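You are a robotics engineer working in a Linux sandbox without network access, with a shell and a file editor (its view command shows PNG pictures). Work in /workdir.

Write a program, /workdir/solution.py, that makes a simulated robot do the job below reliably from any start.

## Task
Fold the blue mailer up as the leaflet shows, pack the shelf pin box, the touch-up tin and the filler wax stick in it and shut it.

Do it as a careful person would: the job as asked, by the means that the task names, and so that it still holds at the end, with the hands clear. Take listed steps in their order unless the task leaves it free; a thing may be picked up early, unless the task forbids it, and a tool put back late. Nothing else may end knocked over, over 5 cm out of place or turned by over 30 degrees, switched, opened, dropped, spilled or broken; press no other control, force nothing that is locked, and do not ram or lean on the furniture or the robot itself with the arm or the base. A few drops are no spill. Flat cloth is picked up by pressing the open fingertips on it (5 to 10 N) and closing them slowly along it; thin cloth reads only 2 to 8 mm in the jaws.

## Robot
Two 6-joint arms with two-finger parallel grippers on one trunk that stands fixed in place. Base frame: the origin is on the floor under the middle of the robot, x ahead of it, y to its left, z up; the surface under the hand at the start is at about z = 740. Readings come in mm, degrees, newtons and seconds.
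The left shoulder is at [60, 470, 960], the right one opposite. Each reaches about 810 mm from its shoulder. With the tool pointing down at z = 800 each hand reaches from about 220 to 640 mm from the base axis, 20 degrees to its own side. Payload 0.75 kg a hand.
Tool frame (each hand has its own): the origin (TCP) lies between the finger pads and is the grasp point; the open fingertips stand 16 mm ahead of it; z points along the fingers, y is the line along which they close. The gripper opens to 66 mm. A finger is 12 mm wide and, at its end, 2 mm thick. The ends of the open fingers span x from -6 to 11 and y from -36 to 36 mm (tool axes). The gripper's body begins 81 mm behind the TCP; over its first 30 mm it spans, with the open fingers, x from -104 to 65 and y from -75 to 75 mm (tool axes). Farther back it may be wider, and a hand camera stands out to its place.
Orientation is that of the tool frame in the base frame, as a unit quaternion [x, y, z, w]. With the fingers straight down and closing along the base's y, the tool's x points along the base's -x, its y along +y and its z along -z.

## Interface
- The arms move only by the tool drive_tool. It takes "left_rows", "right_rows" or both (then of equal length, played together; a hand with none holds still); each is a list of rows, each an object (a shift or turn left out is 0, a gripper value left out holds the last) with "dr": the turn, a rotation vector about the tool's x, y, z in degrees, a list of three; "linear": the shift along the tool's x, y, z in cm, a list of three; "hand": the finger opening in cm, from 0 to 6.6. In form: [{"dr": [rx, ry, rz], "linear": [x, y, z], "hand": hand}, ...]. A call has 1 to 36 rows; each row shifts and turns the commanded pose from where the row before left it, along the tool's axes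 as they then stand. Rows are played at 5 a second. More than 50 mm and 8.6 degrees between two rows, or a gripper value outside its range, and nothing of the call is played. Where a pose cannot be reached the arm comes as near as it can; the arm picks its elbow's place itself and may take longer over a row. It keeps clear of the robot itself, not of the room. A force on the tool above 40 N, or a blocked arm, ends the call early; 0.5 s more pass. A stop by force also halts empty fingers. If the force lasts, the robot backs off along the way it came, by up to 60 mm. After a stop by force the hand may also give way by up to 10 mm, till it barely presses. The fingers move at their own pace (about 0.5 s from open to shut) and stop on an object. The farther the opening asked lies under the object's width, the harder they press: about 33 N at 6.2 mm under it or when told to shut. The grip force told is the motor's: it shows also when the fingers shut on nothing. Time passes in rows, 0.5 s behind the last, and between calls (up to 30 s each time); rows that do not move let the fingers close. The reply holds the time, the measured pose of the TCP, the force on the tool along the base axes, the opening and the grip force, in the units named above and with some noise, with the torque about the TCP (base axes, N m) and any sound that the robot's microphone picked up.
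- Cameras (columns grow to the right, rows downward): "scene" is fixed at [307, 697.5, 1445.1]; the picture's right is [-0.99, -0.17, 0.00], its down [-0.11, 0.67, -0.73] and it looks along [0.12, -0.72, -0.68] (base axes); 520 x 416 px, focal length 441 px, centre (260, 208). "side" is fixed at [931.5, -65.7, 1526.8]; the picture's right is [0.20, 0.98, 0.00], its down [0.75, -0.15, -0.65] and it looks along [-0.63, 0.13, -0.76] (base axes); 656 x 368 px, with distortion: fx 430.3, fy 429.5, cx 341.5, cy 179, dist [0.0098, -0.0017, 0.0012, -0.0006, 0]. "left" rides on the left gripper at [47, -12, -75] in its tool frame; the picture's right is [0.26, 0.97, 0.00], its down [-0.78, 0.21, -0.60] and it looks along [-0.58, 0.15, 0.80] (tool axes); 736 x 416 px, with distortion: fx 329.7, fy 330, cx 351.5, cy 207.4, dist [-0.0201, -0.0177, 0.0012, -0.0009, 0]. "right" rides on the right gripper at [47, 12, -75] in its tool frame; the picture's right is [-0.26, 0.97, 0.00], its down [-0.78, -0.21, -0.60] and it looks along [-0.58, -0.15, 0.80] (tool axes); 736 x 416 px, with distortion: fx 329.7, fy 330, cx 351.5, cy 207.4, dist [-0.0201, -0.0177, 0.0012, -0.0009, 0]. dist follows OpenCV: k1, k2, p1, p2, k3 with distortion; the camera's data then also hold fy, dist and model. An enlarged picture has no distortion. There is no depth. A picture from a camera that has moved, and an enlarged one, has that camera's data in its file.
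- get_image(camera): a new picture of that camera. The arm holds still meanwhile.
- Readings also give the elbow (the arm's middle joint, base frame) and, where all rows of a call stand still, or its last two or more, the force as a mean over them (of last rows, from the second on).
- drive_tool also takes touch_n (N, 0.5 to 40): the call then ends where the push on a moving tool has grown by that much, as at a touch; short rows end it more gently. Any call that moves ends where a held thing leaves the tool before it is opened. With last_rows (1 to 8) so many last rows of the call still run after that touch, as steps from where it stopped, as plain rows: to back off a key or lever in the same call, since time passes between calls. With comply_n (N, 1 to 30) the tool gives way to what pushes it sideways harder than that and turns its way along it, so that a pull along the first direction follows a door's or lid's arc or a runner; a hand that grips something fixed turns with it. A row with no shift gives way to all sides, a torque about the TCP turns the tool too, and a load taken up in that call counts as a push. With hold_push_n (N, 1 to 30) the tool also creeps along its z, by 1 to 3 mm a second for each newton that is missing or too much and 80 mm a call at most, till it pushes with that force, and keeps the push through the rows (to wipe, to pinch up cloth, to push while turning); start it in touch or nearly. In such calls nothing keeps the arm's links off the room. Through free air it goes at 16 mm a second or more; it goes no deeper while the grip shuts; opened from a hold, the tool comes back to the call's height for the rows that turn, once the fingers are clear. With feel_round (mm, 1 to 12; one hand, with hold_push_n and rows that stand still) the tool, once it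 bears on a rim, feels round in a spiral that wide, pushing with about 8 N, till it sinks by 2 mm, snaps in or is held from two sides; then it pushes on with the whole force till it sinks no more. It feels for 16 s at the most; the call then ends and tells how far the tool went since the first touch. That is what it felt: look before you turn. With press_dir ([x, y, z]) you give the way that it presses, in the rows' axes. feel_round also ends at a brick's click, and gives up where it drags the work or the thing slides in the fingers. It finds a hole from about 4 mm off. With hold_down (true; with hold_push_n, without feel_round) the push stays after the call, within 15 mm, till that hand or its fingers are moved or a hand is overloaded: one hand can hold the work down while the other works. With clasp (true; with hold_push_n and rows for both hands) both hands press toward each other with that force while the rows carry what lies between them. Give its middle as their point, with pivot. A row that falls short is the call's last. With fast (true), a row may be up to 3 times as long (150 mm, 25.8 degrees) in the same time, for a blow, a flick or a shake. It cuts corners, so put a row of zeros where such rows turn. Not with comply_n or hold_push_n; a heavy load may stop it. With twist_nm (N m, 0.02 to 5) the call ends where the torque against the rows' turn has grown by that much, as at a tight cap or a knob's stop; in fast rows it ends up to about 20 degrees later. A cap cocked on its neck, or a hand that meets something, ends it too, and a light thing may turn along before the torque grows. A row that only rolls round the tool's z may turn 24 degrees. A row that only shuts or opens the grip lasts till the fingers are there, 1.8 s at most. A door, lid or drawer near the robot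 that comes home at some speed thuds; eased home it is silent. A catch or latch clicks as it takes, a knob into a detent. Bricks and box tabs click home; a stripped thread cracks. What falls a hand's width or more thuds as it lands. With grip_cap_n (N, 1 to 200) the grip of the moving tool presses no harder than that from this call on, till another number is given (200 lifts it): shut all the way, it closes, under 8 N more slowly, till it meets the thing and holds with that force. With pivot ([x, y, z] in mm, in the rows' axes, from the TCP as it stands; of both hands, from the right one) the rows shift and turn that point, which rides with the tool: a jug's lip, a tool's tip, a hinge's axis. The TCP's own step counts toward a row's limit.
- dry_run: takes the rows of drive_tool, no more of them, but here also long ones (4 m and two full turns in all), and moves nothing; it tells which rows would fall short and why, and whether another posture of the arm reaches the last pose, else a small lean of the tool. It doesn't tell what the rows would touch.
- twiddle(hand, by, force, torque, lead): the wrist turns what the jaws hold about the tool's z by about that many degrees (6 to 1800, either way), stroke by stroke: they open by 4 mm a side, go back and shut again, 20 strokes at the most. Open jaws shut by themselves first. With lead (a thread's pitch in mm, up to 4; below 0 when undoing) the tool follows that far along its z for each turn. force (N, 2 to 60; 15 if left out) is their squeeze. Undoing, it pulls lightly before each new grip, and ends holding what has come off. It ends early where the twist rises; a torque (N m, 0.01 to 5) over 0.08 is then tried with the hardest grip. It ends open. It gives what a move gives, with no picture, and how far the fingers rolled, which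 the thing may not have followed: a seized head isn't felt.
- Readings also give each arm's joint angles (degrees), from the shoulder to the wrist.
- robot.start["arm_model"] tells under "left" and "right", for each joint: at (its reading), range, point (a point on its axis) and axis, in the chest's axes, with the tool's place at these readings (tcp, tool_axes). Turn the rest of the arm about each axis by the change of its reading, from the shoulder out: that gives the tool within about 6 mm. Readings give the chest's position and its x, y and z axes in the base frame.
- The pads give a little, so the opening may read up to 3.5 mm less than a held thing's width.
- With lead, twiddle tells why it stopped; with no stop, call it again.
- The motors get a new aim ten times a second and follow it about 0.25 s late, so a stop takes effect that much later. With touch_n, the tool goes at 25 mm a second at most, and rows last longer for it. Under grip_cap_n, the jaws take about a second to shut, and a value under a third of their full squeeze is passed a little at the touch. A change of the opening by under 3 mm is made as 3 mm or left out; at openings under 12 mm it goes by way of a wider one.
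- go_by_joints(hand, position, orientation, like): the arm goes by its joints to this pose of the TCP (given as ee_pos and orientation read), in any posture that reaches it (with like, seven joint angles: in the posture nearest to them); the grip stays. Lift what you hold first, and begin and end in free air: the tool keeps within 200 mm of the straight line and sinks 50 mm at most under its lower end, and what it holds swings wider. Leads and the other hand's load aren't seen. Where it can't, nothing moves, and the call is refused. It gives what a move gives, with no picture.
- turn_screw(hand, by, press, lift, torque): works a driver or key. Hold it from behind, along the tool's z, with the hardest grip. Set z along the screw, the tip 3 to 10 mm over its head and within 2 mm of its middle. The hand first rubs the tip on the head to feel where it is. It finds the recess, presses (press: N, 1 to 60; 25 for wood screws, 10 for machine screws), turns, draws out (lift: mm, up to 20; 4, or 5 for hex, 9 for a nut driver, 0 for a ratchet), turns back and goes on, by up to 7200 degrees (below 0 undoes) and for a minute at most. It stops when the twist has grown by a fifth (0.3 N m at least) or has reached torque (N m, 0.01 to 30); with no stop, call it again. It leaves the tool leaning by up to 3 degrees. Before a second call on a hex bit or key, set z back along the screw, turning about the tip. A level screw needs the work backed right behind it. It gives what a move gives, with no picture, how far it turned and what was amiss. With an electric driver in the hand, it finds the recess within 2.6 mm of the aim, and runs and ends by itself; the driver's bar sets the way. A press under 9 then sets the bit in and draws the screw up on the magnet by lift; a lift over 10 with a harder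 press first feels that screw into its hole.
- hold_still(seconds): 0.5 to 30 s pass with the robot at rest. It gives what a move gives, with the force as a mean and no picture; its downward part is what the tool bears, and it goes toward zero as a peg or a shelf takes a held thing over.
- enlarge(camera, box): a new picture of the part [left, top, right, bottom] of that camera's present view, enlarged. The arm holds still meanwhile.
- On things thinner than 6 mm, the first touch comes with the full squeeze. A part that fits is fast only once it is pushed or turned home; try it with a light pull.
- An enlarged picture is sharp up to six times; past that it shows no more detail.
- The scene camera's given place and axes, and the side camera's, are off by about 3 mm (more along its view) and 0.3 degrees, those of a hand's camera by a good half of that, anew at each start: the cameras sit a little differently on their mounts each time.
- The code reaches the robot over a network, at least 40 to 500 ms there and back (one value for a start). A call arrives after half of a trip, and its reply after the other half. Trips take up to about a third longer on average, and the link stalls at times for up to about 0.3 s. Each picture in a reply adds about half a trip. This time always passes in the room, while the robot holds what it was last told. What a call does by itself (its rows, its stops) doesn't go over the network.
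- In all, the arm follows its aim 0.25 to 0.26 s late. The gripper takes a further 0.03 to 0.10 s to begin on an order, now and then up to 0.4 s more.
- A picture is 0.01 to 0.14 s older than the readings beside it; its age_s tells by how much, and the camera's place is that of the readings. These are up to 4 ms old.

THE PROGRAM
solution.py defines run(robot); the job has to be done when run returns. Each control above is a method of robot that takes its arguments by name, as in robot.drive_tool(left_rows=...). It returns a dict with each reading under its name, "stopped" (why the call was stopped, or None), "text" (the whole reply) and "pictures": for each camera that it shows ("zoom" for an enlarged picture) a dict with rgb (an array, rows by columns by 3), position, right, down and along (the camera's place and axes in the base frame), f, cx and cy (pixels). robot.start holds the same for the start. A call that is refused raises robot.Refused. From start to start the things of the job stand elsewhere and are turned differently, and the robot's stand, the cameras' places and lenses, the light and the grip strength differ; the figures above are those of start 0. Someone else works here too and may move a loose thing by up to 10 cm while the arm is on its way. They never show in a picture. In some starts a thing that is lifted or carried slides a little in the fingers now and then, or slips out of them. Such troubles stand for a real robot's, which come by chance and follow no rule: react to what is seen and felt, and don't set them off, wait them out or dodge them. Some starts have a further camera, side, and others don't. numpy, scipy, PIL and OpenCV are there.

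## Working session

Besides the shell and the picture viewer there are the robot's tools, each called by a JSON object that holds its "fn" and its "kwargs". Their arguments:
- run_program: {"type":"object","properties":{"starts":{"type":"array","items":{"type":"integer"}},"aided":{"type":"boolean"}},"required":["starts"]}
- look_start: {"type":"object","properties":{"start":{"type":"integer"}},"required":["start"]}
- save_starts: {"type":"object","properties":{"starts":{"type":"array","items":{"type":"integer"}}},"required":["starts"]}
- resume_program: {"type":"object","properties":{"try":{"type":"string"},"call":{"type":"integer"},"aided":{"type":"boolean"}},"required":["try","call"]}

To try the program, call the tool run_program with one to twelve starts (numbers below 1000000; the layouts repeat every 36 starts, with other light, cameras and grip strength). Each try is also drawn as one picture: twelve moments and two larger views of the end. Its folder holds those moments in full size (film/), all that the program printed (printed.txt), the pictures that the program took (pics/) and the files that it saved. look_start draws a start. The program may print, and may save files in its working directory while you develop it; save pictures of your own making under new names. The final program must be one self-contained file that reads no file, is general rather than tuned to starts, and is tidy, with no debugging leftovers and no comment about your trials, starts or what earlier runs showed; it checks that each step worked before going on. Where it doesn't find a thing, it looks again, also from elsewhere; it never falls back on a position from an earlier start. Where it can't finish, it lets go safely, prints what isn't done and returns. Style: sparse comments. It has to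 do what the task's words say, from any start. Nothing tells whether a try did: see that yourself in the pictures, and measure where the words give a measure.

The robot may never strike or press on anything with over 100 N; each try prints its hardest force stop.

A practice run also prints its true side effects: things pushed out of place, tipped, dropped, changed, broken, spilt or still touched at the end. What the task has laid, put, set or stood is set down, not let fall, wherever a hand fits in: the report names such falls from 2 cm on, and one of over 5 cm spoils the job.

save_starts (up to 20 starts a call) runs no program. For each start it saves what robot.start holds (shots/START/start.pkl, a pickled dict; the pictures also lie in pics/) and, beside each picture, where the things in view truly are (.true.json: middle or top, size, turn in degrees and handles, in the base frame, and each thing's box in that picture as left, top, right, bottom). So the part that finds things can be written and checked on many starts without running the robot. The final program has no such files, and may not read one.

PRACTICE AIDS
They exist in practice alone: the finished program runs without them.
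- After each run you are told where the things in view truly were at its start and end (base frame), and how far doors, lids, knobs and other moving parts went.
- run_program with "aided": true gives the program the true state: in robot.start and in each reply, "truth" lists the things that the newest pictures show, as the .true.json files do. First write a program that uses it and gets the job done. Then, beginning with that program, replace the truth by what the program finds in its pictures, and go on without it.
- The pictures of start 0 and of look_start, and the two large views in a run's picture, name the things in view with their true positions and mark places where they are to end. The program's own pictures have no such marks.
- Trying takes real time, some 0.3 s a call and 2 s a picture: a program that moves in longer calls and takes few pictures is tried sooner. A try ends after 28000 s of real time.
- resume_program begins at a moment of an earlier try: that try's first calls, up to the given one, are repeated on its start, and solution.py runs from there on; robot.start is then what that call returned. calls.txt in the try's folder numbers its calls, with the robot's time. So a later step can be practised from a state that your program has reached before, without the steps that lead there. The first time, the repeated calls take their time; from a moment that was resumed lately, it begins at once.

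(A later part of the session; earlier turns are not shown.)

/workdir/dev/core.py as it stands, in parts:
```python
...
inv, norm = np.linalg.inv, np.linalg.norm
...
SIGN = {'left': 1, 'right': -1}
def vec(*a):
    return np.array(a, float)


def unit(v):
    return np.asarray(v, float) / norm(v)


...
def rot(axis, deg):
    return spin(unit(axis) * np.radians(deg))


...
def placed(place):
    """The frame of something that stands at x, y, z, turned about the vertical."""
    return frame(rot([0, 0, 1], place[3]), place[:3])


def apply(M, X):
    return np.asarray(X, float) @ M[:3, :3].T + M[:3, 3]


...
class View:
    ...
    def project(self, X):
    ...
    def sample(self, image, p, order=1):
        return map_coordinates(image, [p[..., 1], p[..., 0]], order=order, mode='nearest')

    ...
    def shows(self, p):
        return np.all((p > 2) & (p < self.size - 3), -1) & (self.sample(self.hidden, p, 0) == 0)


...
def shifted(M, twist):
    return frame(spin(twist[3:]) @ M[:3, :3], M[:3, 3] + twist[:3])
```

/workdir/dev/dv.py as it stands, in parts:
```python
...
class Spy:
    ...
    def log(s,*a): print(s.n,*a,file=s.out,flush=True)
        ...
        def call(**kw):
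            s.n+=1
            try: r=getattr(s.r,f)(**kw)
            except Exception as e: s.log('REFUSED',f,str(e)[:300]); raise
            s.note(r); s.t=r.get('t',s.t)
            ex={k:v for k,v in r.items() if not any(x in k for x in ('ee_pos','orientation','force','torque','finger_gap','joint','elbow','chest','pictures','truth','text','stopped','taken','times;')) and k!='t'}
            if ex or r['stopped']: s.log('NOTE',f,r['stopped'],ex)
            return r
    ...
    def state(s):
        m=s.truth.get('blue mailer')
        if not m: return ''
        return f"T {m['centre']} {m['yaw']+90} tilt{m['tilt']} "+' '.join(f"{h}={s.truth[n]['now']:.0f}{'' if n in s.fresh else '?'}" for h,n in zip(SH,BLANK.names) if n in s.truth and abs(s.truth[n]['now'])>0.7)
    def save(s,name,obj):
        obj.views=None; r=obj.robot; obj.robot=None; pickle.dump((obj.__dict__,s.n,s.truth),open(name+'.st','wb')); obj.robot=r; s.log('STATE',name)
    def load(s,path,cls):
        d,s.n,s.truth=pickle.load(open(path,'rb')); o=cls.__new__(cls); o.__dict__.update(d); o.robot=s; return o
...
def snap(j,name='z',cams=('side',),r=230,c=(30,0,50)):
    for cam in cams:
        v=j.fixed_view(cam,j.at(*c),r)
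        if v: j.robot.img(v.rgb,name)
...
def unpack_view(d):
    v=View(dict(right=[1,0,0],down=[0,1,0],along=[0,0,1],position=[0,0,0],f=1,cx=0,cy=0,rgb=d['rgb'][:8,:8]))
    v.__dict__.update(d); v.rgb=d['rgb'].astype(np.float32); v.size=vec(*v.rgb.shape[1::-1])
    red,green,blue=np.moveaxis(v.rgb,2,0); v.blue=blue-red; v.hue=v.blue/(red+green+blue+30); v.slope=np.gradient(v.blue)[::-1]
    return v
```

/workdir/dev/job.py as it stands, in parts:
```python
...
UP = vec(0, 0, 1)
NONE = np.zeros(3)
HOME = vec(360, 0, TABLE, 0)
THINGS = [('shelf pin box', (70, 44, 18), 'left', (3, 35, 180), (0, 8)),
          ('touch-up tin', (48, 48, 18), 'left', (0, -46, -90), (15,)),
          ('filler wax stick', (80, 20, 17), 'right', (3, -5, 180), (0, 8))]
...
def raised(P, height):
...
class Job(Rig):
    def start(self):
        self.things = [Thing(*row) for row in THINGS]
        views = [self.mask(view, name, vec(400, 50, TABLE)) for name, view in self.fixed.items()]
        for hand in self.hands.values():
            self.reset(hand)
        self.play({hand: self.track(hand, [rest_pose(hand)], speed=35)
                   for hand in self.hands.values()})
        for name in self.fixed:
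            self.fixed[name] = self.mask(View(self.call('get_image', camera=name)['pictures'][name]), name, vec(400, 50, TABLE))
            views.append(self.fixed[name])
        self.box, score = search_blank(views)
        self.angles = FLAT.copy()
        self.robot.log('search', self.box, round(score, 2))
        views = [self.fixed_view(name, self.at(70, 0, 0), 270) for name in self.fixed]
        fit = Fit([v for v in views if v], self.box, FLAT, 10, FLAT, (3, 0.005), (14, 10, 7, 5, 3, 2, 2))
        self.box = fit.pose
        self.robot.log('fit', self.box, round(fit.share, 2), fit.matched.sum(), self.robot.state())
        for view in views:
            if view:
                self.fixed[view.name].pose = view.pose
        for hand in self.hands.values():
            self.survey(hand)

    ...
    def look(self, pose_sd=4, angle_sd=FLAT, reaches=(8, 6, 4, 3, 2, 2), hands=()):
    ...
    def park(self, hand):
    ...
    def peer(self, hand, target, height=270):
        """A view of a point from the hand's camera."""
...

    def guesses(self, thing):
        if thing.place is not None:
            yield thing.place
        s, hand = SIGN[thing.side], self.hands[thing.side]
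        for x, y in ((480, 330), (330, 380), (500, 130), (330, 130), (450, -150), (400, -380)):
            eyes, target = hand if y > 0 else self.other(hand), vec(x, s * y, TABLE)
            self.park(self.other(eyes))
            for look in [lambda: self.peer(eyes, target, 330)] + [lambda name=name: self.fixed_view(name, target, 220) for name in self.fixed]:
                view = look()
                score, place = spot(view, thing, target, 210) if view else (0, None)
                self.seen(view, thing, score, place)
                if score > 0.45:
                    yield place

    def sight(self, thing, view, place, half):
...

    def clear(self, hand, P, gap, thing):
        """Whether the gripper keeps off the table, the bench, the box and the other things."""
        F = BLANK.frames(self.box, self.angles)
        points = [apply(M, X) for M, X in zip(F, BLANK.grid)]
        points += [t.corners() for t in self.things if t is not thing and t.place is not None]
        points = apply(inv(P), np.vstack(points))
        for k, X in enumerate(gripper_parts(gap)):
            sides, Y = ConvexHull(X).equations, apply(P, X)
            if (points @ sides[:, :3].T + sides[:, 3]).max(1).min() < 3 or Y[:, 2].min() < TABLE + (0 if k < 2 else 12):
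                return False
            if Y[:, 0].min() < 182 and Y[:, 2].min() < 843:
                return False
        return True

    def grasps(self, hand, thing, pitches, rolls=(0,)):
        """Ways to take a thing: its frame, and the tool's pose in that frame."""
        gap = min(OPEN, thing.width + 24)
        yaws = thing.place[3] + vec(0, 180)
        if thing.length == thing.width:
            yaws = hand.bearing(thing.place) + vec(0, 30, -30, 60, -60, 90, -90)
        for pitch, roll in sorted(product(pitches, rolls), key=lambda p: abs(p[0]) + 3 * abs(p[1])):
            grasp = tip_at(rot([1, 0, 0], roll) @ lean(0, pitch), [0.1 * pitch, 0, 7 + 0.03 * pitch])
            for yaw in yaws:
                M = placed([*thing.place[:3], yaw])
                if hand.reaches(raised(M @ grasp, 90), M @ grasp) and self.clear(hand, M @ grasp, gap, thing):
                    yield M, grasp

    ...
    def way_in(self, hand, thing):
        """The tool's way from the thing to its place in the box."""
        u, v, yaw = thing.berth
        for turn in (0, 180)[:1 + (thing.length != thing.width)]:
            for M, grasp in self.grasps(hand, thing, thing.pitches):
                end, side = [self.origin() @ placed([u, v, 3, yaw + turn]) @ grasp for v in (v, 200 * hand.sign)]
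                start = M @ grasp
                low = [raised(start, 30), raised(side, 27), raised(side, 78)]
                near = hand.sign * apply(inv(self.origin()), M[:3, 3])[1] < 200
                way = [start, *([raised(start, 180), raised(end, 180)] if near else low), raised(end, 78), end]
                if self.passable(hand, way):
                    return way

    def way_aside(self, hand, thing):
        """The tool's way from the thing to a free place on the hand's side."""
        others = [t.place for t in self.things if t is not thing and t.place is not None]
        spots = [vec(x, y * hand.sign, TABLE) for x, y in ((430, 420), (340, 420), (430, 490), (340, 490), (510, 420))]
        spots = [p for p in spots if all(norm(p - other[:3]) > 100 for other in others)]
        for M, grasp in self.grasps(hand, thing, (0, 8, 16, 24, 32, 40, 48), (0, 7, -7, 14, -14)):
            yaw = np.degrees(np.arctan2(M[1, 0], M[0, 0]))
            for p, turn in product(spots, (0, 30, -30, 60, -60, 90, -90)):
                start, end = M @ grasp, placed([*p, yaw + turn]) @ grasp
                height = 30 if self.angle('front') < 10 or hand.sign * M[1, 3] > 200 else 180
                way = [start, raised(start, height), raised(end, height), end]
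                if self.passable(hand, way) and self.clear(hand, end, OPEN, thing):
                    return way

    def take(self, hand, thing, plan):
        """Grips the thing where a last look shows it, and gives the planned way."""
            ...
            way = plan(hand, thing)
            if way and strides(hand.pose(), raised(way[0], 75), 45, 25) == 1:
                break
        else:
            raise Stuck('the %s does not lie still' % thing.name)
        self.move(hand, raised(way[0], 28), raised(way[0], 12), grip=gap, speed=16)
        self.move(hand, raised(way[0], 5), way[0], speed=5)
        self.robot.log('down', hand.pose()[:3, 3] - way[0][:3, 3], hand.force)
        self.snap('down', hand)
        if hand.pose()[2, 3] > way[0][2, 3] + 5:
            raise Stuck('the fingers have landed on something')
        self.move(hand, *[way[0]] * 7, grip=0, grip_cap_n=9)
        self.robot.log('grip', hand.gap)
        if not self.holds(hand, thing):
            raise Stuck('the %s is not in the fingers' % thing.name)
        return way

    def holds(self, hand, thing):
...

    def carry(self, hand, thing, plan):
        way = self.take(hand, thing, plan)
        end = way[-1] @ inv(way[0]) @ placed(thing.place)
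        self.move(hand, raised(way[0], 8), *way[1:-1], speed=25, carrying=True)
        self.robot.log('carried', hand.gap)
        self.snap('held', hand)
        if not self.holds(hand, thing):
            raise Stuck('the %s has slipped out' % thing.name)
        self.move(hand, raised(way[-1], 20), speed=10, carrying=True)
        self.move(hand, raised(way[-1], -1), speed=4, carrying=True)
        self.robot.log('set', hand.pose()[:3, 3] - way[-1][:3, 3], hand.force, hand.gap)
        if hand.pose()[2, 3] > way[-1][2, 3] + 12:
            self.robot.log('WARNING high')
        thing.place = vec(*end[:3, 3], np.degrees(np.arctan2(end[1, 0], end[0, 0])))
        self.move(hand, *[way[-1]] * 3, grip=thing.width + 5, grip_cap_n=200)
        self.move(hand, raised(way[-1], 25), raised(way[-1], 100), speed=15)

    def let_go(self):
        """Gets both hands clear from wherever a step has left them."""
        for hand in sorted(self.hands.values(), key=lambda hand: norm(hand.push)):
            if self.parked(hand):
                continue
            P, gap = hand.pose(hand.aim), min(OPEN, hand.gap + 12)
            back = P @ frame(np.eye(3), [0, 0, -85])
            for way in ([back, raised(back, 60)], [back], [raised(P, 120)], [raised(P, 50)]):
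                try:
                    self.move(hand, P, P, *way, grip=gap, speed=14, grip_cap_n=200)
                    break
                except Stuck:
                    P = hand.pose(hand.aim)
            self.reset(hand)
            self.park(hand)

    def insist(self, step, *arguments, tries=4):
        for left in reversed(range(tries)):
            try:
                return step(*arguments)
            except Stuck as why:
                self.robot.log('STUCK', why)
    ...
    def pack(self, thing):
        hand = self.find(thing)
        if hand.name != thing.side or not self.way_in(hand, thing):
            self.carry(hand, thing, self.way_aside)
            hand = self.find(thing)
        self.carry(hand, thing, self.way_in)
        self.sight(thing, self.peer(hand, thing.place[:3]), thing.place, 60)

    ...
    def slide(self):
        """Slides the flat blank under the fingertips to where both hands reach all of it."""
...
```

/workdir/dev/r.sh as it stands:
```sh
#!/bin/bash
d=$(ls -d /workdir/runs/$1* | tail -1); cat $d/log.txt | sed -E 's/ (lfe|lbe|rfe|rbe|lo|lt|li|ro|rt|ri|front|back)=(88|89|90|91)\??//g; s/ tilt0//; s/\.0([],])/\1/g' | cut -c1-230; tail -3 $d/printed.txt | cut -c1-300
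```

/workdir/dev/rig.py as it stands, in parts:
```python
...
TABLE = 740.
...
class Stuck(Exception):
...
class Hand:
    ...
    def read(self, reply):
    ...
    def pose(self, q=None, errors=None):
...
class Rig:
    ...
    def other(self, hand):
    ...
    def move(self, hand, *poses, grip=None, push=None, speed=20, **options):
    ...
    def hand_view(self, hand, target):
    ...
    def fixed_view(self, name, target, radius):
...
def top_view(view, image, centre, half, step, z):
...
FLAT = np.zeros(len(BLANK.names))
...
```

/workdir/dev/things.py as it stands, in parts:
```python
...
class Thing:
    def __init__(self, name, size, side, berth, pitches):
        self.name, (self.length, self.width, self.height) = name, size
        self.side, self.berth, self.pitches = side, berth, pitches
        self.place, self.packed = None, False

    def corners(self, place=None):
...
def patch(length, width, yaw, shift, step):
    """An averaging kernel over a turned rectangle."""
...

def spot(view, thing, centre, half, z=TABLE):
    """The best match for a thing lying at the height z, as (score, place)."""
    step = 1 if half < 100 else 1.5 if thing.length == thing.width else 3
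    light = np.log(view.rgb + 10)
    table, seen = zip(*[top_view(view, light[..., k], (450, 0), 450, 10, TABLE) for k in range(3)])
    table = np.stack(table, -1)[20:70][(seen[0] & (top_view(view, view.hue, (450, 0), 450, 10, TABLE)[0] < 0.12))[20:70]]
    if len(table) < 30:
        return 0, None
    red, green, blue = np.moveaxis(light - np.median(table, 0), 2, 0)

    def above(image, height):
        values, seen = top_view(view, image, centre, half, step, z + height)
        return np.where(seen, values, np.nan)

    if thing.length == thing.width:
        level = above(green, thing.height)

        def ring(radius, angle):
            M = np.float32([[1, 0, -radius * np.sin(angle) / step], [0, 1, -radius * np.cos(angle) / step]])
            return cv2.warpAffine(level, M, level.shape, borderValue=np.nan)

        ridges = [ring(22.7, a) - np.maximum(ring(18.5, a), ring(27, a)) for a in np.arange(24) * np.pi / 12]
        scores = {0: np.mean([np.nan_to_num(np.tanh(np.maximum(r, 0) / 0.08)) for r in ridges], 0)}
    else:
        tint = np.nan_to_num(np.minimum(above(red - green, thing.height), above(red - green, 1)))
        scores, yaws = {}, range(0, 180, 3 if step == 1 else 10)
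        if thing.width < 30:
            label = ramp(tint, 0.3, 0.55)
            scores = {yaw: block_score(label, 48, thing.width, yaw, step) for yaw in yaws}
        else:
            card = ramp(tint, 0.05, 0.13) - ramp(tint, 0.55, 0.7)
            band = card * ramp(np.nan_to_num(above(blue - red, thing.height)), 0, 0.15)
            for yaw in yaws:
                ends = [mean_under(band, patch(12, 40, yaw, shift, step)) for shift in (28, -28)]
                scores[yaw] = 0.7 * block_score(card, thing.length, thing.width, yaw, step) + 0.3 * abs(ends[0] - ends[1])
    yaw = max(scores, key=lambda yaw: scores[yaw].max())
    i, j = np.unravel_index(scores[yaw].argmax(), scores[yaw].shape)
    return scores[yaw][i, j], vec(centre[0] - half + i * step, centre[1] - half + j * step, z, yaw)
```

```bash
cd /workdir; dev/r.sh 057 | head -60; python3 dev/iv.py '057*/h*.pkl' 3 500
```

```text
418 see shelf left 0.79 [432. 408. 120.] err [4. 0.] -2
420 see shelf left 0.88 [430. 410. 123.] err [2. 2.] 1
423 see shelf left 0.93 [429. 411. 123.] err [1. 3.] 1
425 down [-2.9  0.2  2.1] [1.9 0.6 3. ]
427 grip 0.7
427 STUCK the shelf pin box is not in the fingers
432 see shelf left 0.78 [383. 482. 123.] err [1. 2.] 1
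435 see shelf left 0.95 [383. 483. 123.] err [1. 3.] 1
437 down [-0.1 -0.5  1.1] [2.2 0.9 3.1]
439 grip 43.3
440 carried 43.3
443 set [-0.8  0.7 -1.7] [0.3 0.7 4.7] 43.3
447 see shelf left 0.52 [360.8  33.3 177. ] err [0.8 2.3] -2
451 see touch left 0.66 [603.  253.5   0. ] err [1.  2.5] 0
453 see touch left 0.72 [603.  253.5   0. ] err [1.  2.5] 0
456 see touch left 0.88 [603.  253.5   0. ] err [1.  2.5] 0
458 down [-2.   1.8 -2. ] [-4.4  0.8  1.8]
460 grip 47.1
461 carried 47.1
464 set [-2.2 -0.5 -1.6] [ 1.1 -0.9  2.3] 47.1
468 see touch left 0.82 [353.  -49.6   0. ] err [1.  2.4] 0
473 see fille right 0.59 [ 447. -255.  160.] err [2. 3.] 2
475 see fille right 0.66 [ 448. -256.  159.] err [3. 2.] 1
478 see fille right 0.65 [ 445. -255.  159.] err [0. 3.] 1
480 down [-0.3 -1.1  0.4] [1.1 0.7 2.2]
482 grip 19.6
483 carried 19.6
486 set [ 0.2 -2.6 -1.8] [0.8 0.9 6.1] 19.6
490 see fille right 0.59 [363.9  -8.7   0. ] err [2.9 3.3] 1
495 LOOK packed [356.1  -1.6 740.   -1.5] 0.92 T [354, -4, 741] -1.0 lid=-58? tuck=59? lw=89 rw=90
495 STATE packed
7 (846, 1500, 3)
```

View /tmp/a.png

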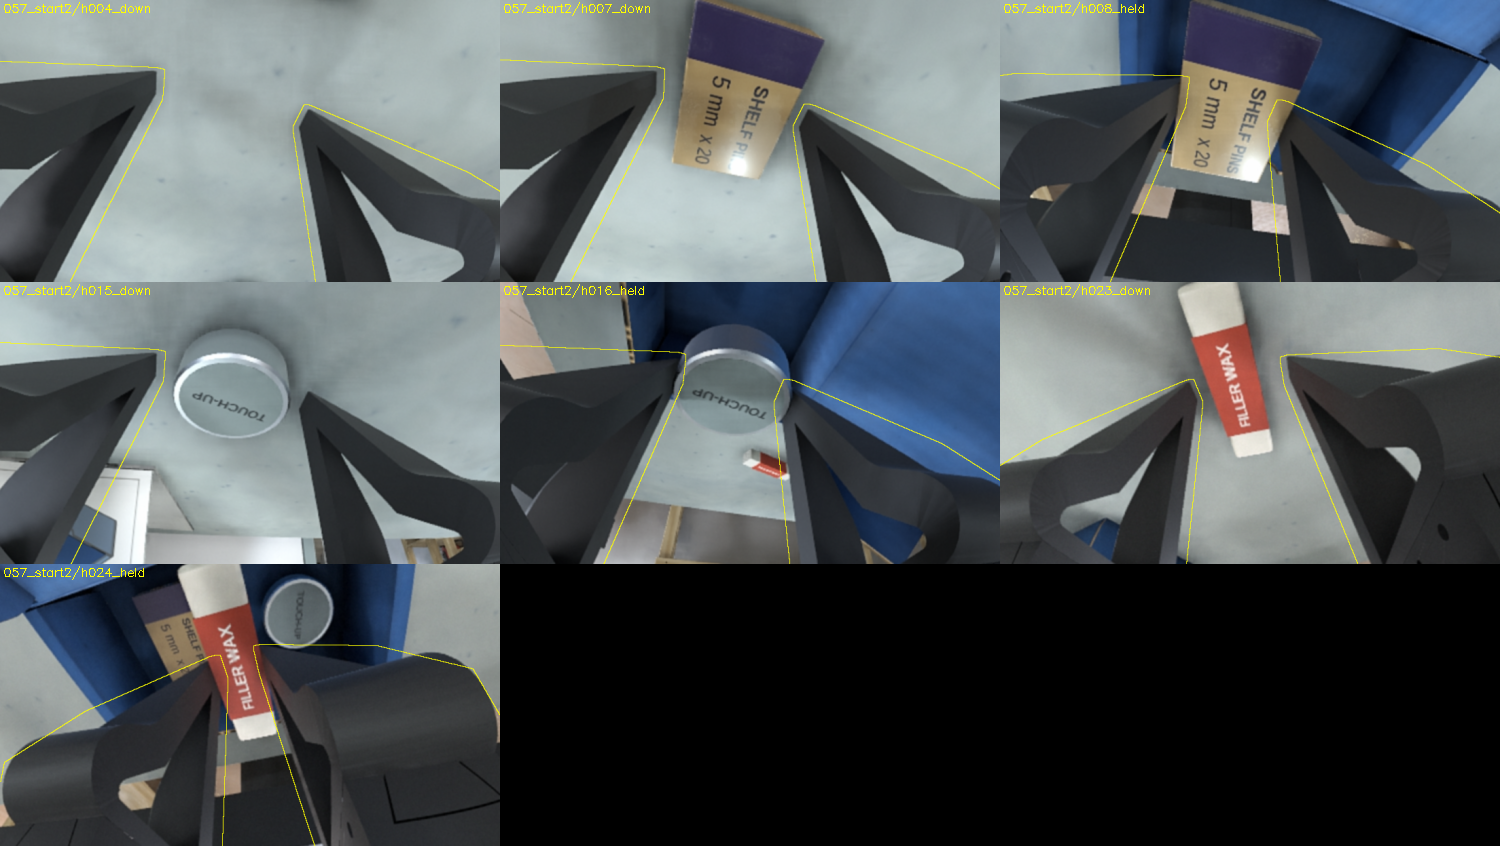

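```bash
cd /workdir
cat > /tmp/t3.py <<'E'
import sys,glob; sys.path.insert(0,'/workdir/dev')
from dv import *
from things import *
ims=[]
for f,n in (('h023_down','filler wax stick'),('h007_down','shelf pin box'),('h015_down','touch-up tin')):
    d=pickle.load(open(f'/workdir/runs/057_start2/{f}.pkl','rb')); v=unpack_view(d['views'][0]); t=d['truth'][n]
    g=np.arange(-50,50,0.25); X=np.stack(np.broadcast_arrays(g[None,:],g[60:-60,None],t['size'][2]),-1)
    X=apply(placed([t['centre'][0]+1,t['centre'][1]+2.5,740,t['yaw']]),X); p=v.project(X)
    im=np.stack([v.sample(v.rgb[...,k],p) for k in range(3)],-1).astype(np.uint8)
    im[:8,::40]=0; ims.append(im)
    l=np.log(im+10.); print(n,(l[140+(24 if 'wax' in n else 70 if 'pin' in n else 0),::8,0]-l[140+(24 if 'wax' in n else 70 if 'pin' in n else 0),::8,1]).round(1))
Image.fromarray(np.hstack(ims)).save('/tmp/a.png')
E
python3 /tmp/t3.py
cat > solution.py <<'E'
import sys; sys.path.insert(0,'/workdir/dev')
from dv import *
from job import *
def run(robot):
    spy=Spy(robot); j=Job(spy)
    j.start(); spy.save('start',j)
    j.insist(j.make_room); spy.save('room',j)
    for k in range(3):
        j.slide()
        fit=j.look(10,FLAT,(14,10,7,5,3,2,2)); spy.log('look',j.box,round(fit.share,2),spy.state())
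        if norm((j.box-HOME)*[1,1,1,3])<10: break
    spy.save('home',j)
E
```

```text
filler wax stick [-0.  -0.  -0.  -0.  -0.  -0.   0.   0.   0.   0.   0.   0.   0.   0.   0.7  0.7  0.7  0.7  0.7  0.7  0.7  0.7  0.7  0.7  0.7  0.7  0.7  0.7  0.7  0.7  0.7  0.7  0.7  0.8  0.7  0.8  0.8  0.8  0.
  0.   0.   0.   0.   0.   0.   0.  -0.  -0.  -0.  -0.1]
shelf pin box [-0.1 -0.1 -0.1 -0.1 -0.1 -0.1 -0.1  0.1  0.1  0.1  0.1  0.1  0.1  0.1  0.1  0.1  0.1  0.1  0.1  0.1  0.1  0.1  0.1  0.1  0.1  0.1  0.1  0.1  0.1  0.1  0.1  0.1  0.1  0.   0.   0.   0.   0.   0.
  0.   0.   0.   0.  -0.1 -0.1 -0.1 -0.1 -0.1 -0.1 -0.1]
touch-up tin [-0.1 -0.1 -0.1 -0.1 -0.1 -0.1 -0.1 -0.1 -0.1 -0.1 -0.1 -0.1 -0.1 -0.1 -0.1 -0.1 -0.1 -0.1 -0.1 -0.1 -0.1 -0.1 -0.1 -0.1 -0.1 -0.1 -0.1 -0.1 -0.1 -0.1 -0.1 -0.1 -0.1 -0.1 -0.1 -0.1 -0.  -0.1 -0.1
 -0.1 -0.1 -0.1 -0.1 -0.1 -0.1 -0.1 -0.1 -0.1 -0.1 -0.1]
```

View /tmp/a.png

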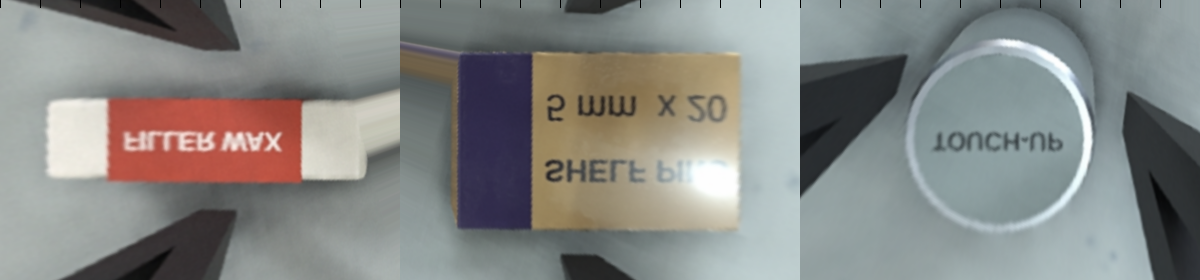

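```bash
cd /workdir; python3 - <<'E'
s=open('dev/things.py').read()
a=s.index('def spot('); b=s.index('    def above(')
s=s[:a]+'''def table_colour(view):
    x, y = np.meshgrid(np.arange(210, 700, 10), np.arange(-500, 550, 10))
    p = view.project(np.stack([x, y, np.full(x.shape, TABLE)], -1))
    p = p[view.shows(p) & (view.sample(view.hue, p) < 0.12)]
    return np.array([np.median(view.sample(view.rgb[..., k], p)) for k in range(3)]) if len(p) > 150 else None


def spot(view, neutral, thing, place, half):
    """The best match for a thing lying near a place, as (score, place)."""
    step = 1 if half < 100 else 1.5 if thing.round else 3
    red, green, blue = np.moveaxis(np.log((view.rgb + 10) / (neutral + 10)).astype(np.float32), 2, 0)

'''+s[b:]
s=s.replace("top_view(view, image, centre, half, step, z + height)","top_view(view, image, place, half, step, place[2] + height)")
s=s.replace("    if thing.length == thing.width:\n","    if thing.round:\n")
s=s.replace("ring(22.7, a)","ring(22.5, a)")
s=s.replace('''        tint = np.nan_to_num(np.minimum(above(red - green, thing.height), above(red - green, 1)))
''','''        letters = np.ones((int(7 / step) | 1,) * 2, np.uint8)
        tint = np.minimum(*[cv2.morphologyEx(np.nan_to_num(above(red - green, height)), cv2.MORPH_CLOSE, letters)
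                            for height in (1, thing.height)])
''')
s=s.replace("patch(12, 40, yaw, shift, step)) for shift in (28, -28)","patch(15, 40, yaw, shift, step)) for shift in (26, -26)")
s=s.replace("vec(centre[0] - half + i * step, centre[1] - half + j * step, z, yaw)","vec(place[0] - half + i * step, place[1] - half + j * step, place[2], yaw)")
s=s.replace("        self.place, self.packed = None, False\n","        self.round, self.place = self.length == self.width, None\n")
open('dev/things.py','w').write(s)
s=open('dev/job.py').read()
a=s.index('    def guesses('); b=s.index('    def clear(')
s=s[:a]+'''    def sight(self, thing, view, place, half, least=0.55):
        """Where the view shows the thing, if it does."""
        if view is None:
            return None
        colour = table_colour(view) if half >= 100 else None
        if colour is not None:
            self.neutral[view.name] = colour
        neutral = self.neutral.get(view.name, np.full(3, 150))
        score, found = spot(view, neutral, thing, place, half)
        if score > 0.35 and half >= 100:
            score, found = spot(view, neutral, thing, found, 50)
        self.seen(view, thing, score, found)
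        return found if score > least else None

    def guesses(self, thing):
        yield thing.place
        s, hand = SIGN[thing.side], self.hands[thing.side]
        for x, y in ((480, 310), (330, 380), (500, 130), (330, 130), (450, -150), (400, -380)):
            eyes, target = hand if y > 0 else self.other(hand), vec(x, s * y, TABLE)
            self.park(self.other(eyes))
            yield self.sight(thing, self.peer(eyes, target, 330), target, 210, 0.45)
            for name in self.fixed:
                yield self.sight(thing, self.fixed_view(name, target, 220), target, 210, 0.45)

    def find(self, thing):
        """Finds a thing on the table, and gives the hand that can take it."""
        for guess in self.guesses(thing):
            if guess is not None:
                hand = self.left if guess[1] > -60 * SIGN[thing.side] else self.right
                self.park(self.other(hand))
                thing.place = self.sight(thing, self.peer(hand, guess[:3]), guess, 120)
                if thing.place is not None:
                    return hand
        raise Stuck('the %s is not found' % thing.name)

'''+s[b:]
s=s.replace("if thing.length == thing.width:","if thing.round:").replace("(0, 180)[:1 + (thing.length != thing.width)]","(0,) if thing.round else (0, 180)")
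s=s.replace("        self.things = [Thing(*row) for row in THINGS]\n","        self.things, self.neutral = [Thing(*row) for row in THINGS], {}\n")
a=s.index('    def carry('); b=s.index('    def let_go(')
s=s[:a]+'''    def carry(self, hand, thing, plan):
        way = self.take(hand, thing, plan)
        held, end = inv(way[0]) @ placed(thing.place), way[-1]
        try:
            self.move(hand, raised(way[0], 8), *way[1:-1], speed=25, carrying=True)
            if not self.holds(hand, thing):
                raise Stuck('the %s has slipped out' % thing.name)
            view, expected = self.hand_view(hand, end[:3, 3]), place_of(hand.pose() @ held)
            view.hidden[:] = 0
            seen = self.sight(thing, view, expected, 50, 0.45)
            if seen is not None:
                along = unit(end[:3, 1] * [1, 1, 0]) @ rot(UP, 90)
                slide = np.clip((seen - expected)[:3] @ along, -20, 20) * along
                self.robot.log('slide', slide)
                end = shifted(end, np.r_[-slide, NONE])
            self.move(hand, raised(end, (way[-2] - end)[2, 3]), raised(end, 20), speed=10, carrying=True)
            self.move(hand, raised(end, -1), speed=4, carrying=True)
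        except Stuck:
            self.put_back(hand, thing, way)
            raise
        self.robot.log('set', hand.pose()[:3, 3] - end[:3, 3], hand.force, hand.gap)
        thing.place = place_of(way[-1] @ held)
        self.open_over(hand, thing, end)

    def open_over(self, hand, thing, P):
        self.move(hand, *[P] * 3, grip=thing.width + 5, grip_cap_n=200)
        self.move(hand, raised(P, 25), raised(P, 100), speed=15)

    def put_back(self, hand, thing, way):
        self.call('hold_still', seconds=1)
        if self.holds(hand, thing):
            P = hand.pose()
            height = max(P[2, 3], way[-2][2, 3])
            self.move(hand, raised(P, height - P[2, 3]), raised(way[0], height - way[0][2, 3]), raised(way[0], 12))
            self.move(hand, way[0], speed=4)
            self.open_over(hand, thing, way[0])

'''+s[b:]
s=s.replace("        self.snap('down', hand)\n","")
s=s.replace("        self.sight(thing, self.peer(hand, thing.place[:3]), thing.place, 60)","        self.sight(thing, self.peer(hand, thing.place[:3]), thing.place, 60, 0.35)")
open('dev/job.py','w').write(s)
s=open('dev/core.py').read()
s=s.replace('''def apply(M, X):''','''def place_of(M):
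    return vec(*M[:3, 3], np.degrees(np.arctan2(M[1, 0], M[0, 0])))


def apply(M, X):''')
open('dev/core.py','w').write(s)
s=open('dev/job.py').read()
s=s.replace('''            yaw = np.degrees(np.arctan2(M[1, 0], M[0, 0]))
''','').replace("placed([*p, yaw + turn]) @ grasp\n                height","placed([*p, place_of(M)[3] + turn]) @ grasp\n                height")
open('dev/job.py','w').write(s)
E
grep -n "robot.log" dev/job.py | sed -n 1,8p | cut -c1-140; sed -i "/'miss', hand.pose/d; /self.robot.log('   view'/d" dev/job.py
```

```text
46:        self.robot.log('search', self.box, round(score, 2))
50:        self.robot.log('fit', self.box, round(fit.share, 2), fit.matched.sum(), self.robot.state())
118:        self.robot.log('miss', round(miss, 1), self.where(hand, tip), hand.force)
123:        self.robot.log('scoop', self.where(hand, tip), hand.force, self.robot.state())
150:            self.robot.log('crease', round(angle), aim, hand.force, self.robot.state())
205:        self.robot.log('under', self.where(hand, tip), self.robot.state())
207:        self.robot.log('lifted', self.where(hand, tip), self.robot.state())
231:        self.robot.log('in', hand.gap, self.robot.state())
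```

{"fn": "run_program", "kwargs": {"starts": [21,12,19,7], "aided": true}}

```text
start 21: the program crashed; ended at 305 s after 211 calls; force stops 0; side effects: none; picture: runs/058_start21/film.png
truly, at the start (base frame, mm): blue mailer middle [329.0, 127.0, 741.0], turned -74.0 degrees; shelf pin box middle [405.0, 415.0, 749.0], turned -48.0 degrees; blue mailer inside top [333.0, 128.0, 743.0], turned -74.0 degrees; touch-up tin middle [520.0, 374.0, 749.0], turned -111.0 degrees; filler wax stick middle [638.0, -158.0, 748.0], turned -25.0 degrees; blue mailer right front ear middle [281.0, -6.0, 741.0], turned to -0.0 degrees (shut 90.0, open 0.0); blue mailer left lid wing middle [460.0, 275.0, 741.0], turned to 0.0 degrees (shut 90.0, open 0.0); blue mailer left back ear middle [376.0, 259.0, 741.0], turned to 0.0 degrees (shut 90.0, open 0.0); blue mailer left inner wall middle [275.0, 310.0, 741.0], turned to 0.0 degrees (shut 90.0, open 0.0); blue mailer right wall top middle [374.0, -24.0, 741.0], turned to 0.0 degrees (shut 90.0, open 0.0); blue mailer right outer wall middle [364.0, 8.0, 741.0], turned to -0.0 degrees (shut 90.0, open 0.0); blue mailer right inner wall middle [383.0, -56.0, 741.0], turned to 0.0 degrees (shut 90.0, open 0.0); blue mailer left wall top middle [284.0, 278.0, 741.0], turned to 0.0 degrees (shut 90.0, open 0.0); blue mailer left outer wall middle [294.0, 246.0, 741.0], turned to -0.0 degrees (shut 90.0, open 0.0); blue mailer front wall middle [248.0, 103.0, 741.0], turned to 0.0 degrees (shut 90.0, open 0.0); blue mailer right back ear middle [441.0, 41.0, 741.0], turned to 0.0 degrees (shut 90.0, open 0.0)
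truly, at the end (base frame, mm): blue mailer middle [329.0, 127.0, 741.0], turned -74.0 degrees; shelf pin box middle [405.0, 415.0, 749.0], turned -48.0 degrees; blue mailer inside top [333.0, 128.0, 743.0], turned -74.0 degrees; touch-up tin middle [520.0, 374.0, 749.0], turned -111.0 degrees; filler wax stick middle [638.0, -158.0, 748.0], turned -25.0 degrees; blue mailer left inner wall middle [275.0, 310.0, 741.0], turned to 0.0 degrees (shut 90.0, open 0.0); blue mailer left wall top middle [284.0, 278.0, 741.0], turned to 0.0 degrees (shut 90.0, open 0.0); blue mailer left back ear middle [376.0, 259.0, 741.0], turned to 0.0 degrees (shut 90.0, open 0.0); blue mailer left outer wall middle [294.0, 246.0, 741.0], turned to -0.0 degrees (shut 90.0, open 0.0); blue mailer left lid wing middle [460.0, 275.0, 741.0], turned to 0.0 degrees (shut 90.0, open 0.0); blue mailer left front ear middle [217.0, 212.0, 741.0], turned to -0.0 degrees (shut 90.0, open 0.0); blue mailer back wall middle [410.0, 151.0, 741.0], turned to -0.0 degrees (shut 90.0, open 0.0); blue mailer lid middle [489.0, 174.0, 741.0], turned to -0.0 degrees (shut 90.0, open 0.0); blue mailer front wall middle [248.0, 103.0, 741.0], turned to 0.0 degrees (shut 90.0, open 0.0); blue mailer tuck flap middle [565.0, 197.0, 741.0], turned to -0.0 degrees (shut 90.0, open 0.0); blue mailer right inner wall middle [383.0, -56.0, 741.0], turned to 0.0 degrees (shut 90.0, open 0.0)
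truly, parts that move: blue mailer right front ear turns from 90 (shut) to 0 (open) degrees: -0 at the start, -0 to -0 on the way, -0 at the end; blue mailer left lid wing turns from 90 (shut) to 0 (open) degrees: 0 at the start, 0 to 0 on the way, 0 at the end; blue mailer left back ear turns from 90 (shut) to 0 (open) degrees: 0 at the start, 0 to 0 on the way, 0 at the end; blue mailer left inner wall turns from 90 (shut) to 0 (open) degrees: 0 at the start, 0 to 0 on the way, 0 at the end; blue mailer right wall top turns from 90 (shut) to 0 (open) degrees: 0 at the start, 0 to 0 on the way, 0 at the end; blue mailer right outer wall turns from 90 (shut) to 0 (open) degrees: -0 at the start, -0 to -0 on the way, -0 at the end; blue mailer right inner wall turns from 90 (shut) to 0 (open) degrees: 0 at the start, 0 to 0 on the way, 0 at the end; blue mailer left wall top turns from 90 (shut) to 0 (open) degrees: 0 at the start, 0 to 0 on the way, 0 at the end
Traceback (most recent call last):
  File "solution.py", line 7, in run
    j.insist(j.make_room); spy.save('room',j)
    ~~~~~~~~^^^^^^^^^^^^^
  File "/workdir/dev/job.py", line 694, in insist
    return step(*arguments)
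  File "/workdir/dev/job.py", line 729, in make_room
    self.find(thing)
    ~~~~~~~~~^^^^^^^
  File "/workdir/dev/job.py", line 547, in find
    raise Stuck('the %s is not found' % thing.name)
rig.Stuck: the touch-up tin is not found

start 12: the program crashed; ended at 254 s after 183 calls; force stops 0; side effects: none; picture: runs/058_start12/film.png
truly, at the start (base frame, mm): blue mailer middle [352.0, 4.0, 741.0], turned -52.0 degrees; shelf pin box middle [446.0, 296.0, 749.0], turned -82.0 degrees; blue mailer inside top [355.0, 7.0, 743.0], turned -52.0 degrees; touch-up tin middle [593.0, 373.0, 749.0], turned -77.0 degrees; filler wax stick middle [609.0, -150.0, 748.0], turned -34.0 degrees; blue mailer front wall middle [286.0, -48.0, 741.0], turned to 0.0 degrees (shut 90.0, open 0.0); blue mailer right front ear middle [357.0, -137.0, 741.0], turned to -0.0 degrees (shut 90.0, open 0.0); blue mailer left front ear middle [217.0, 42.0, 741.0], turned to -0.0 degrees (shut 90.0, open 0.0); blue mailer right outer wall middle [429.0, -93.0, 741.0], turned to -0.0 degrees (shut 90.0, open 0.0); blue mailer left lid wing middle [420.0, 190.0, 741.0], turned to 0.0 degrees (shut 90.0, open 0.0); blue mailer right wall top middle [450.0, -120.0, 741.0], turned to 0.0 degrees (shut 90.0, open 0.0); blue mailer left back ear middle [347.0, 145.0, 741.0], turned to 0.0 degrees (shut 90.0, open 0.0); blue mailer left outer wall middle [276.0, 102.0, 741.0], turned to -0.0 degrees (shut 90.0, open 0.0); blue mailer back wall middle [419.0, 56.0, 741.0], turned to -0.0 degrees (shut 90.0, open 0.0); blue mailer right inner wall middle [470.0, -146.0, 741.0], turned to 0.0 degrees (shut 90.0, open 0.0); blue mailer left wall top middle [255.0, 128.0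, 741.0], turned to 0.0 degrees (shut 90.0, open 0.0)
truly, at the end (base frame, mm): blue mailer middle [352.0, 4.0, 741.0], turned -52.0 degrees; shelf pin box middle [446.0, 296.0, 749.0], turned -82.0 degrees; blue mailer inside top [355.0, 7.0, 743.0], turned -52.0 degrees; touch-up tin middle [593.0, 373.0, 749.0], turned -77.0 degrees; filler wax stick middle [609.0, -150.0, 748.0], turned -34.0 degrees; blue mailer left lid wing middle [420.0, 190.0, 741.0], turned to 0.0 degrees (shut 90.0, open 0.0); blue mailer left back ear middle [347.0, 145.0, 741.0], turned to 0.0 degrees (shut 90.0, open 0.0); blue mailer right front ear middle [357.0, -137.0, 741.0], turned to -0.0 degrees (shut 90.0, open 0.0); blue mailer left inner wall middle [234.0, 155.0, 741.0], turned to 0.0 degrees (shut 90.0, open 0.0); blue mailer left wall top middle [255.0, 128.0, 741.0], turned to 0.0 degrees (shut 90.0, open 0.0); blue mailer right inner wall middle [470.0, -146.0, 741.0], turned to 0.0 degrees (shut 90.0, open 0.0); blue mailer left outer wall middle [276.0, 102.0, 741.0], turned to -0.0 degrees (shut 90.0, open 0.0); blue mailer right wall top middle [450.0, -120.0, 741.0], turned to 0.0 degrees (shut 90.0, open 0.0); blue mailer right outer wall middle [429.0, -93.0, 741.0], turned to -0.0 degrees (shut 90.0, open 0.0); blue mailer lid middle [484.0, 108.0, 741.0], turned to -0.0 degrees (shut 90.0, open 0.0); blue mailer tuck flap middle [546.0, 157.0, 741.0], turned to -0.0 degrees (shut 90.0, open 0.0)
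truly, parts that move: blue mailer front wall turns from 90 (shut) to 0 (open) degrees: 0 at the start, 0 to 0 on the way, 0 at the end; blue mailer right front ear turns from 90 (shut) to 0 (open) degrees: -0 at the start, -0 to -0 on the way, -0 at the end; blue mailer left front ear turns from 90 (shut) to 0 (open) degrees: -0 at the start, -0 to -0 on the way, -0 at the end; blue mailer right outer wall turns from 90 (shut) to 0 (open) degrees: -0 at the start, -0 to -0 on the way, -0 at the end; blue mailer left lid wing turns from 90 (shut) to 0 (open) degrees: 0 at the start, 0 to 0 on the way, 0 at the end; blue mailer right wall top turns from 90 (shut) to 0 (open) degrees: 0 at the start, 0 to 0 on the way, 0 at the end; blue mailer left back ear turns from 90 (shut) to 0 (open) degrees: 0 at the start, 0 to 0 on the way, 0 at the end; blue mailer left outer wall turns from 90 (shut) to 0 (open) degrees: -0 at the start, -0 to -0 on the way, -0 at the end
Traceback (most recent call last):
  File "solution.py", line 7, in run
    j.insist(j.make_room); spy.save('room',j)
    ~~~~~~~~^^^^^^^^^^^^^
  File "/workdir/dev/job.py", line 694, in insist
    return step(*arguments)
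  File "/workdir/dev/job.py", line 729, in make_room
    self.find(thing)
    ~~~~~~~~~^^^^^^^
  File "/workdir/dev/job.py", line 547, in find
    raise Stuck('the %s is not found' % thing.name)
rig.Stuck: the touch-up tin is not found

start 19: the program ran to its end; ended at 300 s after 128 calls; force stops 0; side effects: none; picture: runs/058_start19/film.png
truly, at the start (base frame, mm): blue mailer middle [272.0, 123.0, 741.0], turned -94.0 degrees; shelf pin box middle [387.0, 381.0, 749.0], turned -117.0 degrees; blue mailer inside top [276.0, 122.0, 743.0], turned -94.0 degrees; touch-up tin middle [576.0, 311.0, 749.0], turned -118.0 degrees; filler wax stick middle [462.0, -163.0, 748.0], turned -2.0 degrees; blue mailer left inner wall middle [287.0, 313.0, 741.0], turned to 0.0 degrees (shut 90.0, open 0.0); blue mailer left back ear middle [364.0, 230.0, 741.0], turned to 0.0 degrees (shut 90.0, open 0.0); blue mailer left wall top middle [285.0, 280.0, 741.0], turned to 0.0 degrees (shut 90.0, open 0.0); blue mailer left lid wing middle [448.0, 214.0, 741.0], turned to 0.0 degrees (shut 90.0, open 0.0); blue mailer left outer wall middle [282.0, 246.0, 741.0], turned to -0.0 degrees (shut 90.0, open 0.0); blue mailer right outer wall middle [263.0, -1.0, 741.0], turned to -0.0 degrees (shut 90.0, open 0.0); blue mailer right wall top middle [260.0, -35.0, 741.0], turned to 0.0 degrees (shut 90.0, open 0.0); blue mailer right back ear middle [346.0, 3.0, 741.0], turned to 0.0 degrees (shut 90.0, open 0.0); blue mailer right inner wall middle [258.0, -68.0, 741.0], turned to 0.0 degrees (shut 90.0, open 0.0); blue mailer right front ear middle [181.0, 16.0, 741.0], turned to -0.0 degrees (shut 90.0, open 0.0); blue mailer back wall middle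 [357.0, 116.0, 741.0], turned to -0.0 degrees (shut 90.0, open 0.0)
truly, at the end (base frame, mm): blue mailer middle [357.0, 5.0, 742.0], turned -91.0 degrees; shelf pin box middle [427.0, 424.0, 749.0], turned -117.0 degrees; blue mailer inside top [361.0, 5.0, 743.0], turned -91.0 degrees; touch-up tin middle [576.0, 311.0, 749.0], turned -118.0 degrees; filler wax stick middle [429.0, -418.0, 748.0], turned -3.0 degrees; blue mailer right inner wall middle [355.0, -186.0, 742.0], turned to 0.0 degrees (shut 90.0, open 0.0); blue mailer left inner wall middle [359.0, 197.0, 742.0], turned to -0.0 degrees (shut 90.0, open 0.0); blue mailer left wall top middle [359.0, 163.0, 742.0], turned to 0.2 degrees (shut 90.0, open 0.0); blue mailer right wall top middle [355.0, -152.0, 742.0], turned to 0.2 degrees (shut 90.0, open 0.0); blue mailer left outer wall middle [359.0, 129.0, 742.0], turned to 0.0 degrees (shut 90.0, open 0.0); blue mailer right outer wall middle [356.0, -119.0, 741.0], turned to -0.0 degrees (shut 90.0, open 0.0); blue mailer left front ear middle [275.0, 120.0, 742.0], turned to 0.0 degrees (shut 90.0, open 0.0); blue mailer right front ear middle [273.0, -107.0, 742.0], turned to 0.0 degrees (shut 90.0, open 0.0); blue mailer right back ear middle [439.0, -109.0, 742.0], turned to 0.0 degrees (shut 90.0, open 0.0); blue mailer left back ear middle [442.0, 118.0, 742.0], turned to 0.0 degrees (shut 90.0, open 0.0); blue mailer right lid wing middle [524.0, -101.0, 742.0], turned to 0.0 degrees (shut 90.0, open 0.0)
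truly, parts that move: blue mailer left inner wall turns from 90 (shut) to 0 (open) degrees: 0 at the start, 0 to 0 on the way, -0 at the end; blue mailer left back ear turns from 90 (shut) to 0 (open) degrees: 0 at the start, 0 to 0 on the way, 0 at the end; blue mailer left wall top turns from 90 (shut) to 0 (open) degrees: 0 at the start, 0 to 0.2 on the way, 0.2 at the end; blue mailer left lid wing turns from 90 (shut) to 0 (open) degrees: 0 at the start, 0 to 0 on the way, 0 at the end; blue mailer left outer wall turns from 90 (shut) to 0 (open) degrees: -0 at the start, -0 to -0 on the way, 0 at the end; blue mailer right outer wall turns from 90 (shut) to 0 (open) degrees: -0 at the start, -0 to -0 on the way, -0 at the end; blue mailer right wall top turns from 90 (shut) to 0 (open) degrees: 0 at the start, 0 to 0.2 on the way, 0.2 at the end; blue mailer right back ear turns from 90 (shut) to 0 (open) degrees: 0 at the start, 0 to 0 on the way, 0 at the end

start 7: the program crashed; ended at 309 s after 190 calls; force stops 0; side effects: none; picture: runs/058_start7/film.png
truly, at the start (base frame, mm): blue mailer middle [367.0, 38.0, 741.0], turned -122.0 degrees; shelf pin box middle [310.0, 360.0, 749.0], turned -59.0 degrees; blue mailer inside top [370.0, 36.0, 743.0], turned -122.0 degrees; touch-up tin middle [424.0, 390.0, 749.0], turned -99.0 degrees; filler wax stick middle [446.0, -242.0, 748.0], turned 19.0 degrees; blue mailer right outer wall middle [302.0, -67.0, 741.0], turned to -0.0 degrees (shut 90.0, open 0.0); blue mailer right wall top middle [284.0, -96.0, 741.0], turned to 0.0 degrees (shut 90.0, open 0.0); blue mailer right front ear middle [236.0, -15.0, 741.0], turned to -0.0 degrees (shut 90.0, open 0.0); blue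 mailer right inner wall middle [267.0, -125.0, 741.0], turned to 0.0 degrees (shut 90.0, open 0.0); blue mailer right back ear middle [378.0, -102.0, 741.0], turned to 0.0 degrees (shut 90.0, open 0.0); blue mailer front wall middle [295.0, 82.0, 741.0], turned to 0.0 degrees (shut 90.0, open 0.0); blue mailer back wall middle [439.0, -6.0, 741.0], turned to -0.0 degrees (shut 90.0, open 0.0); blue mailer left inner wall middle [467.0, 201.0, 741.0], turned to 0.0 degrees (shut 90.0, open 0.0); blue mailer left front ear middle [355.0, 179.0, 741.0], turned to -0.0 degrees (shut 90.0, open 0.0); blue mailer right lid wing middle [455.0, -138.0, 741.0], turned to 0.0 degrees (shut 90.0, open 0.0); blue mailer left wall top middle [449.0, 173.0, 741.0], turned to 0.0 degrees (shut 90.0, open 0.0)
truly, at the end (base frame, mm): blue mailer middle [367.0, 38.0, 741.0], turned -122.0 degrees; shelf pin box middle [310.0, 360.0, 749.0], turned -59.0 degrees; blue mailer inside top [370.0, 36.0, 743.0], turned -122.0 degrees; touch-up tin middle [424.0, 390.0, 749.0], turned -99.0 degrees; filler wax stick middle [446.0, -242.0, 748.0], turned 19.0 degrees; blue mailer left front ear middle [355.0, 179.0, 741.0], turned to -0.0 degrees (shut 90.0, open 0.0); blue mailer left inner wall middle [467.0, 201.0, 741.0], turned to 0.0 degrees (shut 90.0, open 0.0); blue mailer left wall top middle [449.0, 173.0, 741.0], turned to 0.0 degrees (shut 90.0, open 0.0); blue mailer right inner wall middle [267.0, -125.0, 741.0], turned to 0.0 degrees (shut 90.0, open 0.0); blue mailer left outer wall middle [432.0, 144.0, 741.0], turned to -0.0 degrees (shut 90.0, open 0.0); blue mailer right lid wing middle [455.0, -138.0, 741.0], turned to 0.0 degrees (shut 90.0, open 0.0); blue mailer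 right back ear middle [378.0, -102.0, 741.0], turned to 0.0 degrees (shut 90.0, open 0.0); blue mailer right wall top middle [284.0, -96.0, 741.0], turned to 0.0 degrees (shut 90.0, open 0.0); blue mailer front wall middle [295.0, 82.0, 741.0], turned to 0.0 degrees (shut 90.0, open 0.0); blue mailer right outer wall middle [302.0, -67.0, 741.0], turned to -0.0 degrees (shut 90.0, open 0.0); blue mailer left back ear middle [497.0, 92.0, 741.0], turned to 0.0 degrees (shut 90.0, open 0.0)
truly, parts that move: blue mailer right outer wall turns from 90 (shut) to 0 (open) degrees: -0 at the start, -0 to -0 on the way, -0 at the end; blue mailer right wall top turns from 90 (shut) to 0 (open) degrees: 0 at the start, 0 to 0 on the way, 0 at the end; blue mailer right front ear turns from 90 (shut) to 0 (open) degrees: -0 at the start, -0 to -0 on the way, -0 at the end; blue mailer right inner wall turns from 90 (shut) to 0 (open) degrees: 0 at the start, 0 to 0 on the way, 0 at the end; blue mailer right back ear turns from 90 (shut) to 0 (open) degrees: 0 at the start, 0 to 0 on the way, 0 at the end; blue mailer front wall turns from 90 (shut) to 0 (open) degrees: 0 at the start, 0 to 0 on the way, 0 at the end; blue mailer back wall turns from 90 (shut) to 0 (open) degrees: -0 at the start, -0 to -0 on the way, -0 at the end; blue mailer left inner wall turns from 90 (shut) to 0 (open) degrees: 0 at the start, 0 to 0 on the way, 0 at the end
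Traceback (most recent call last):
  File "solution.py", line 7, in run
    j.insist(j.make_room); spy.save('room',j)
    ~~~~~~~~^^^^^^^^^^^^^
  File "/workdir/dev/job.py", line 694, in insist
    return step(*arguments)
  File "/workdir/dev/job.py", line 729, in make_room
    self.find(thing)
    ~~~~~~~~~^^^^^^^
  File "/workdir/dev/job.py", line 547, in find
    raise Stuck('the %s is not found' % thing.name)
rig.Stuck: the touch-up tin is not found
```

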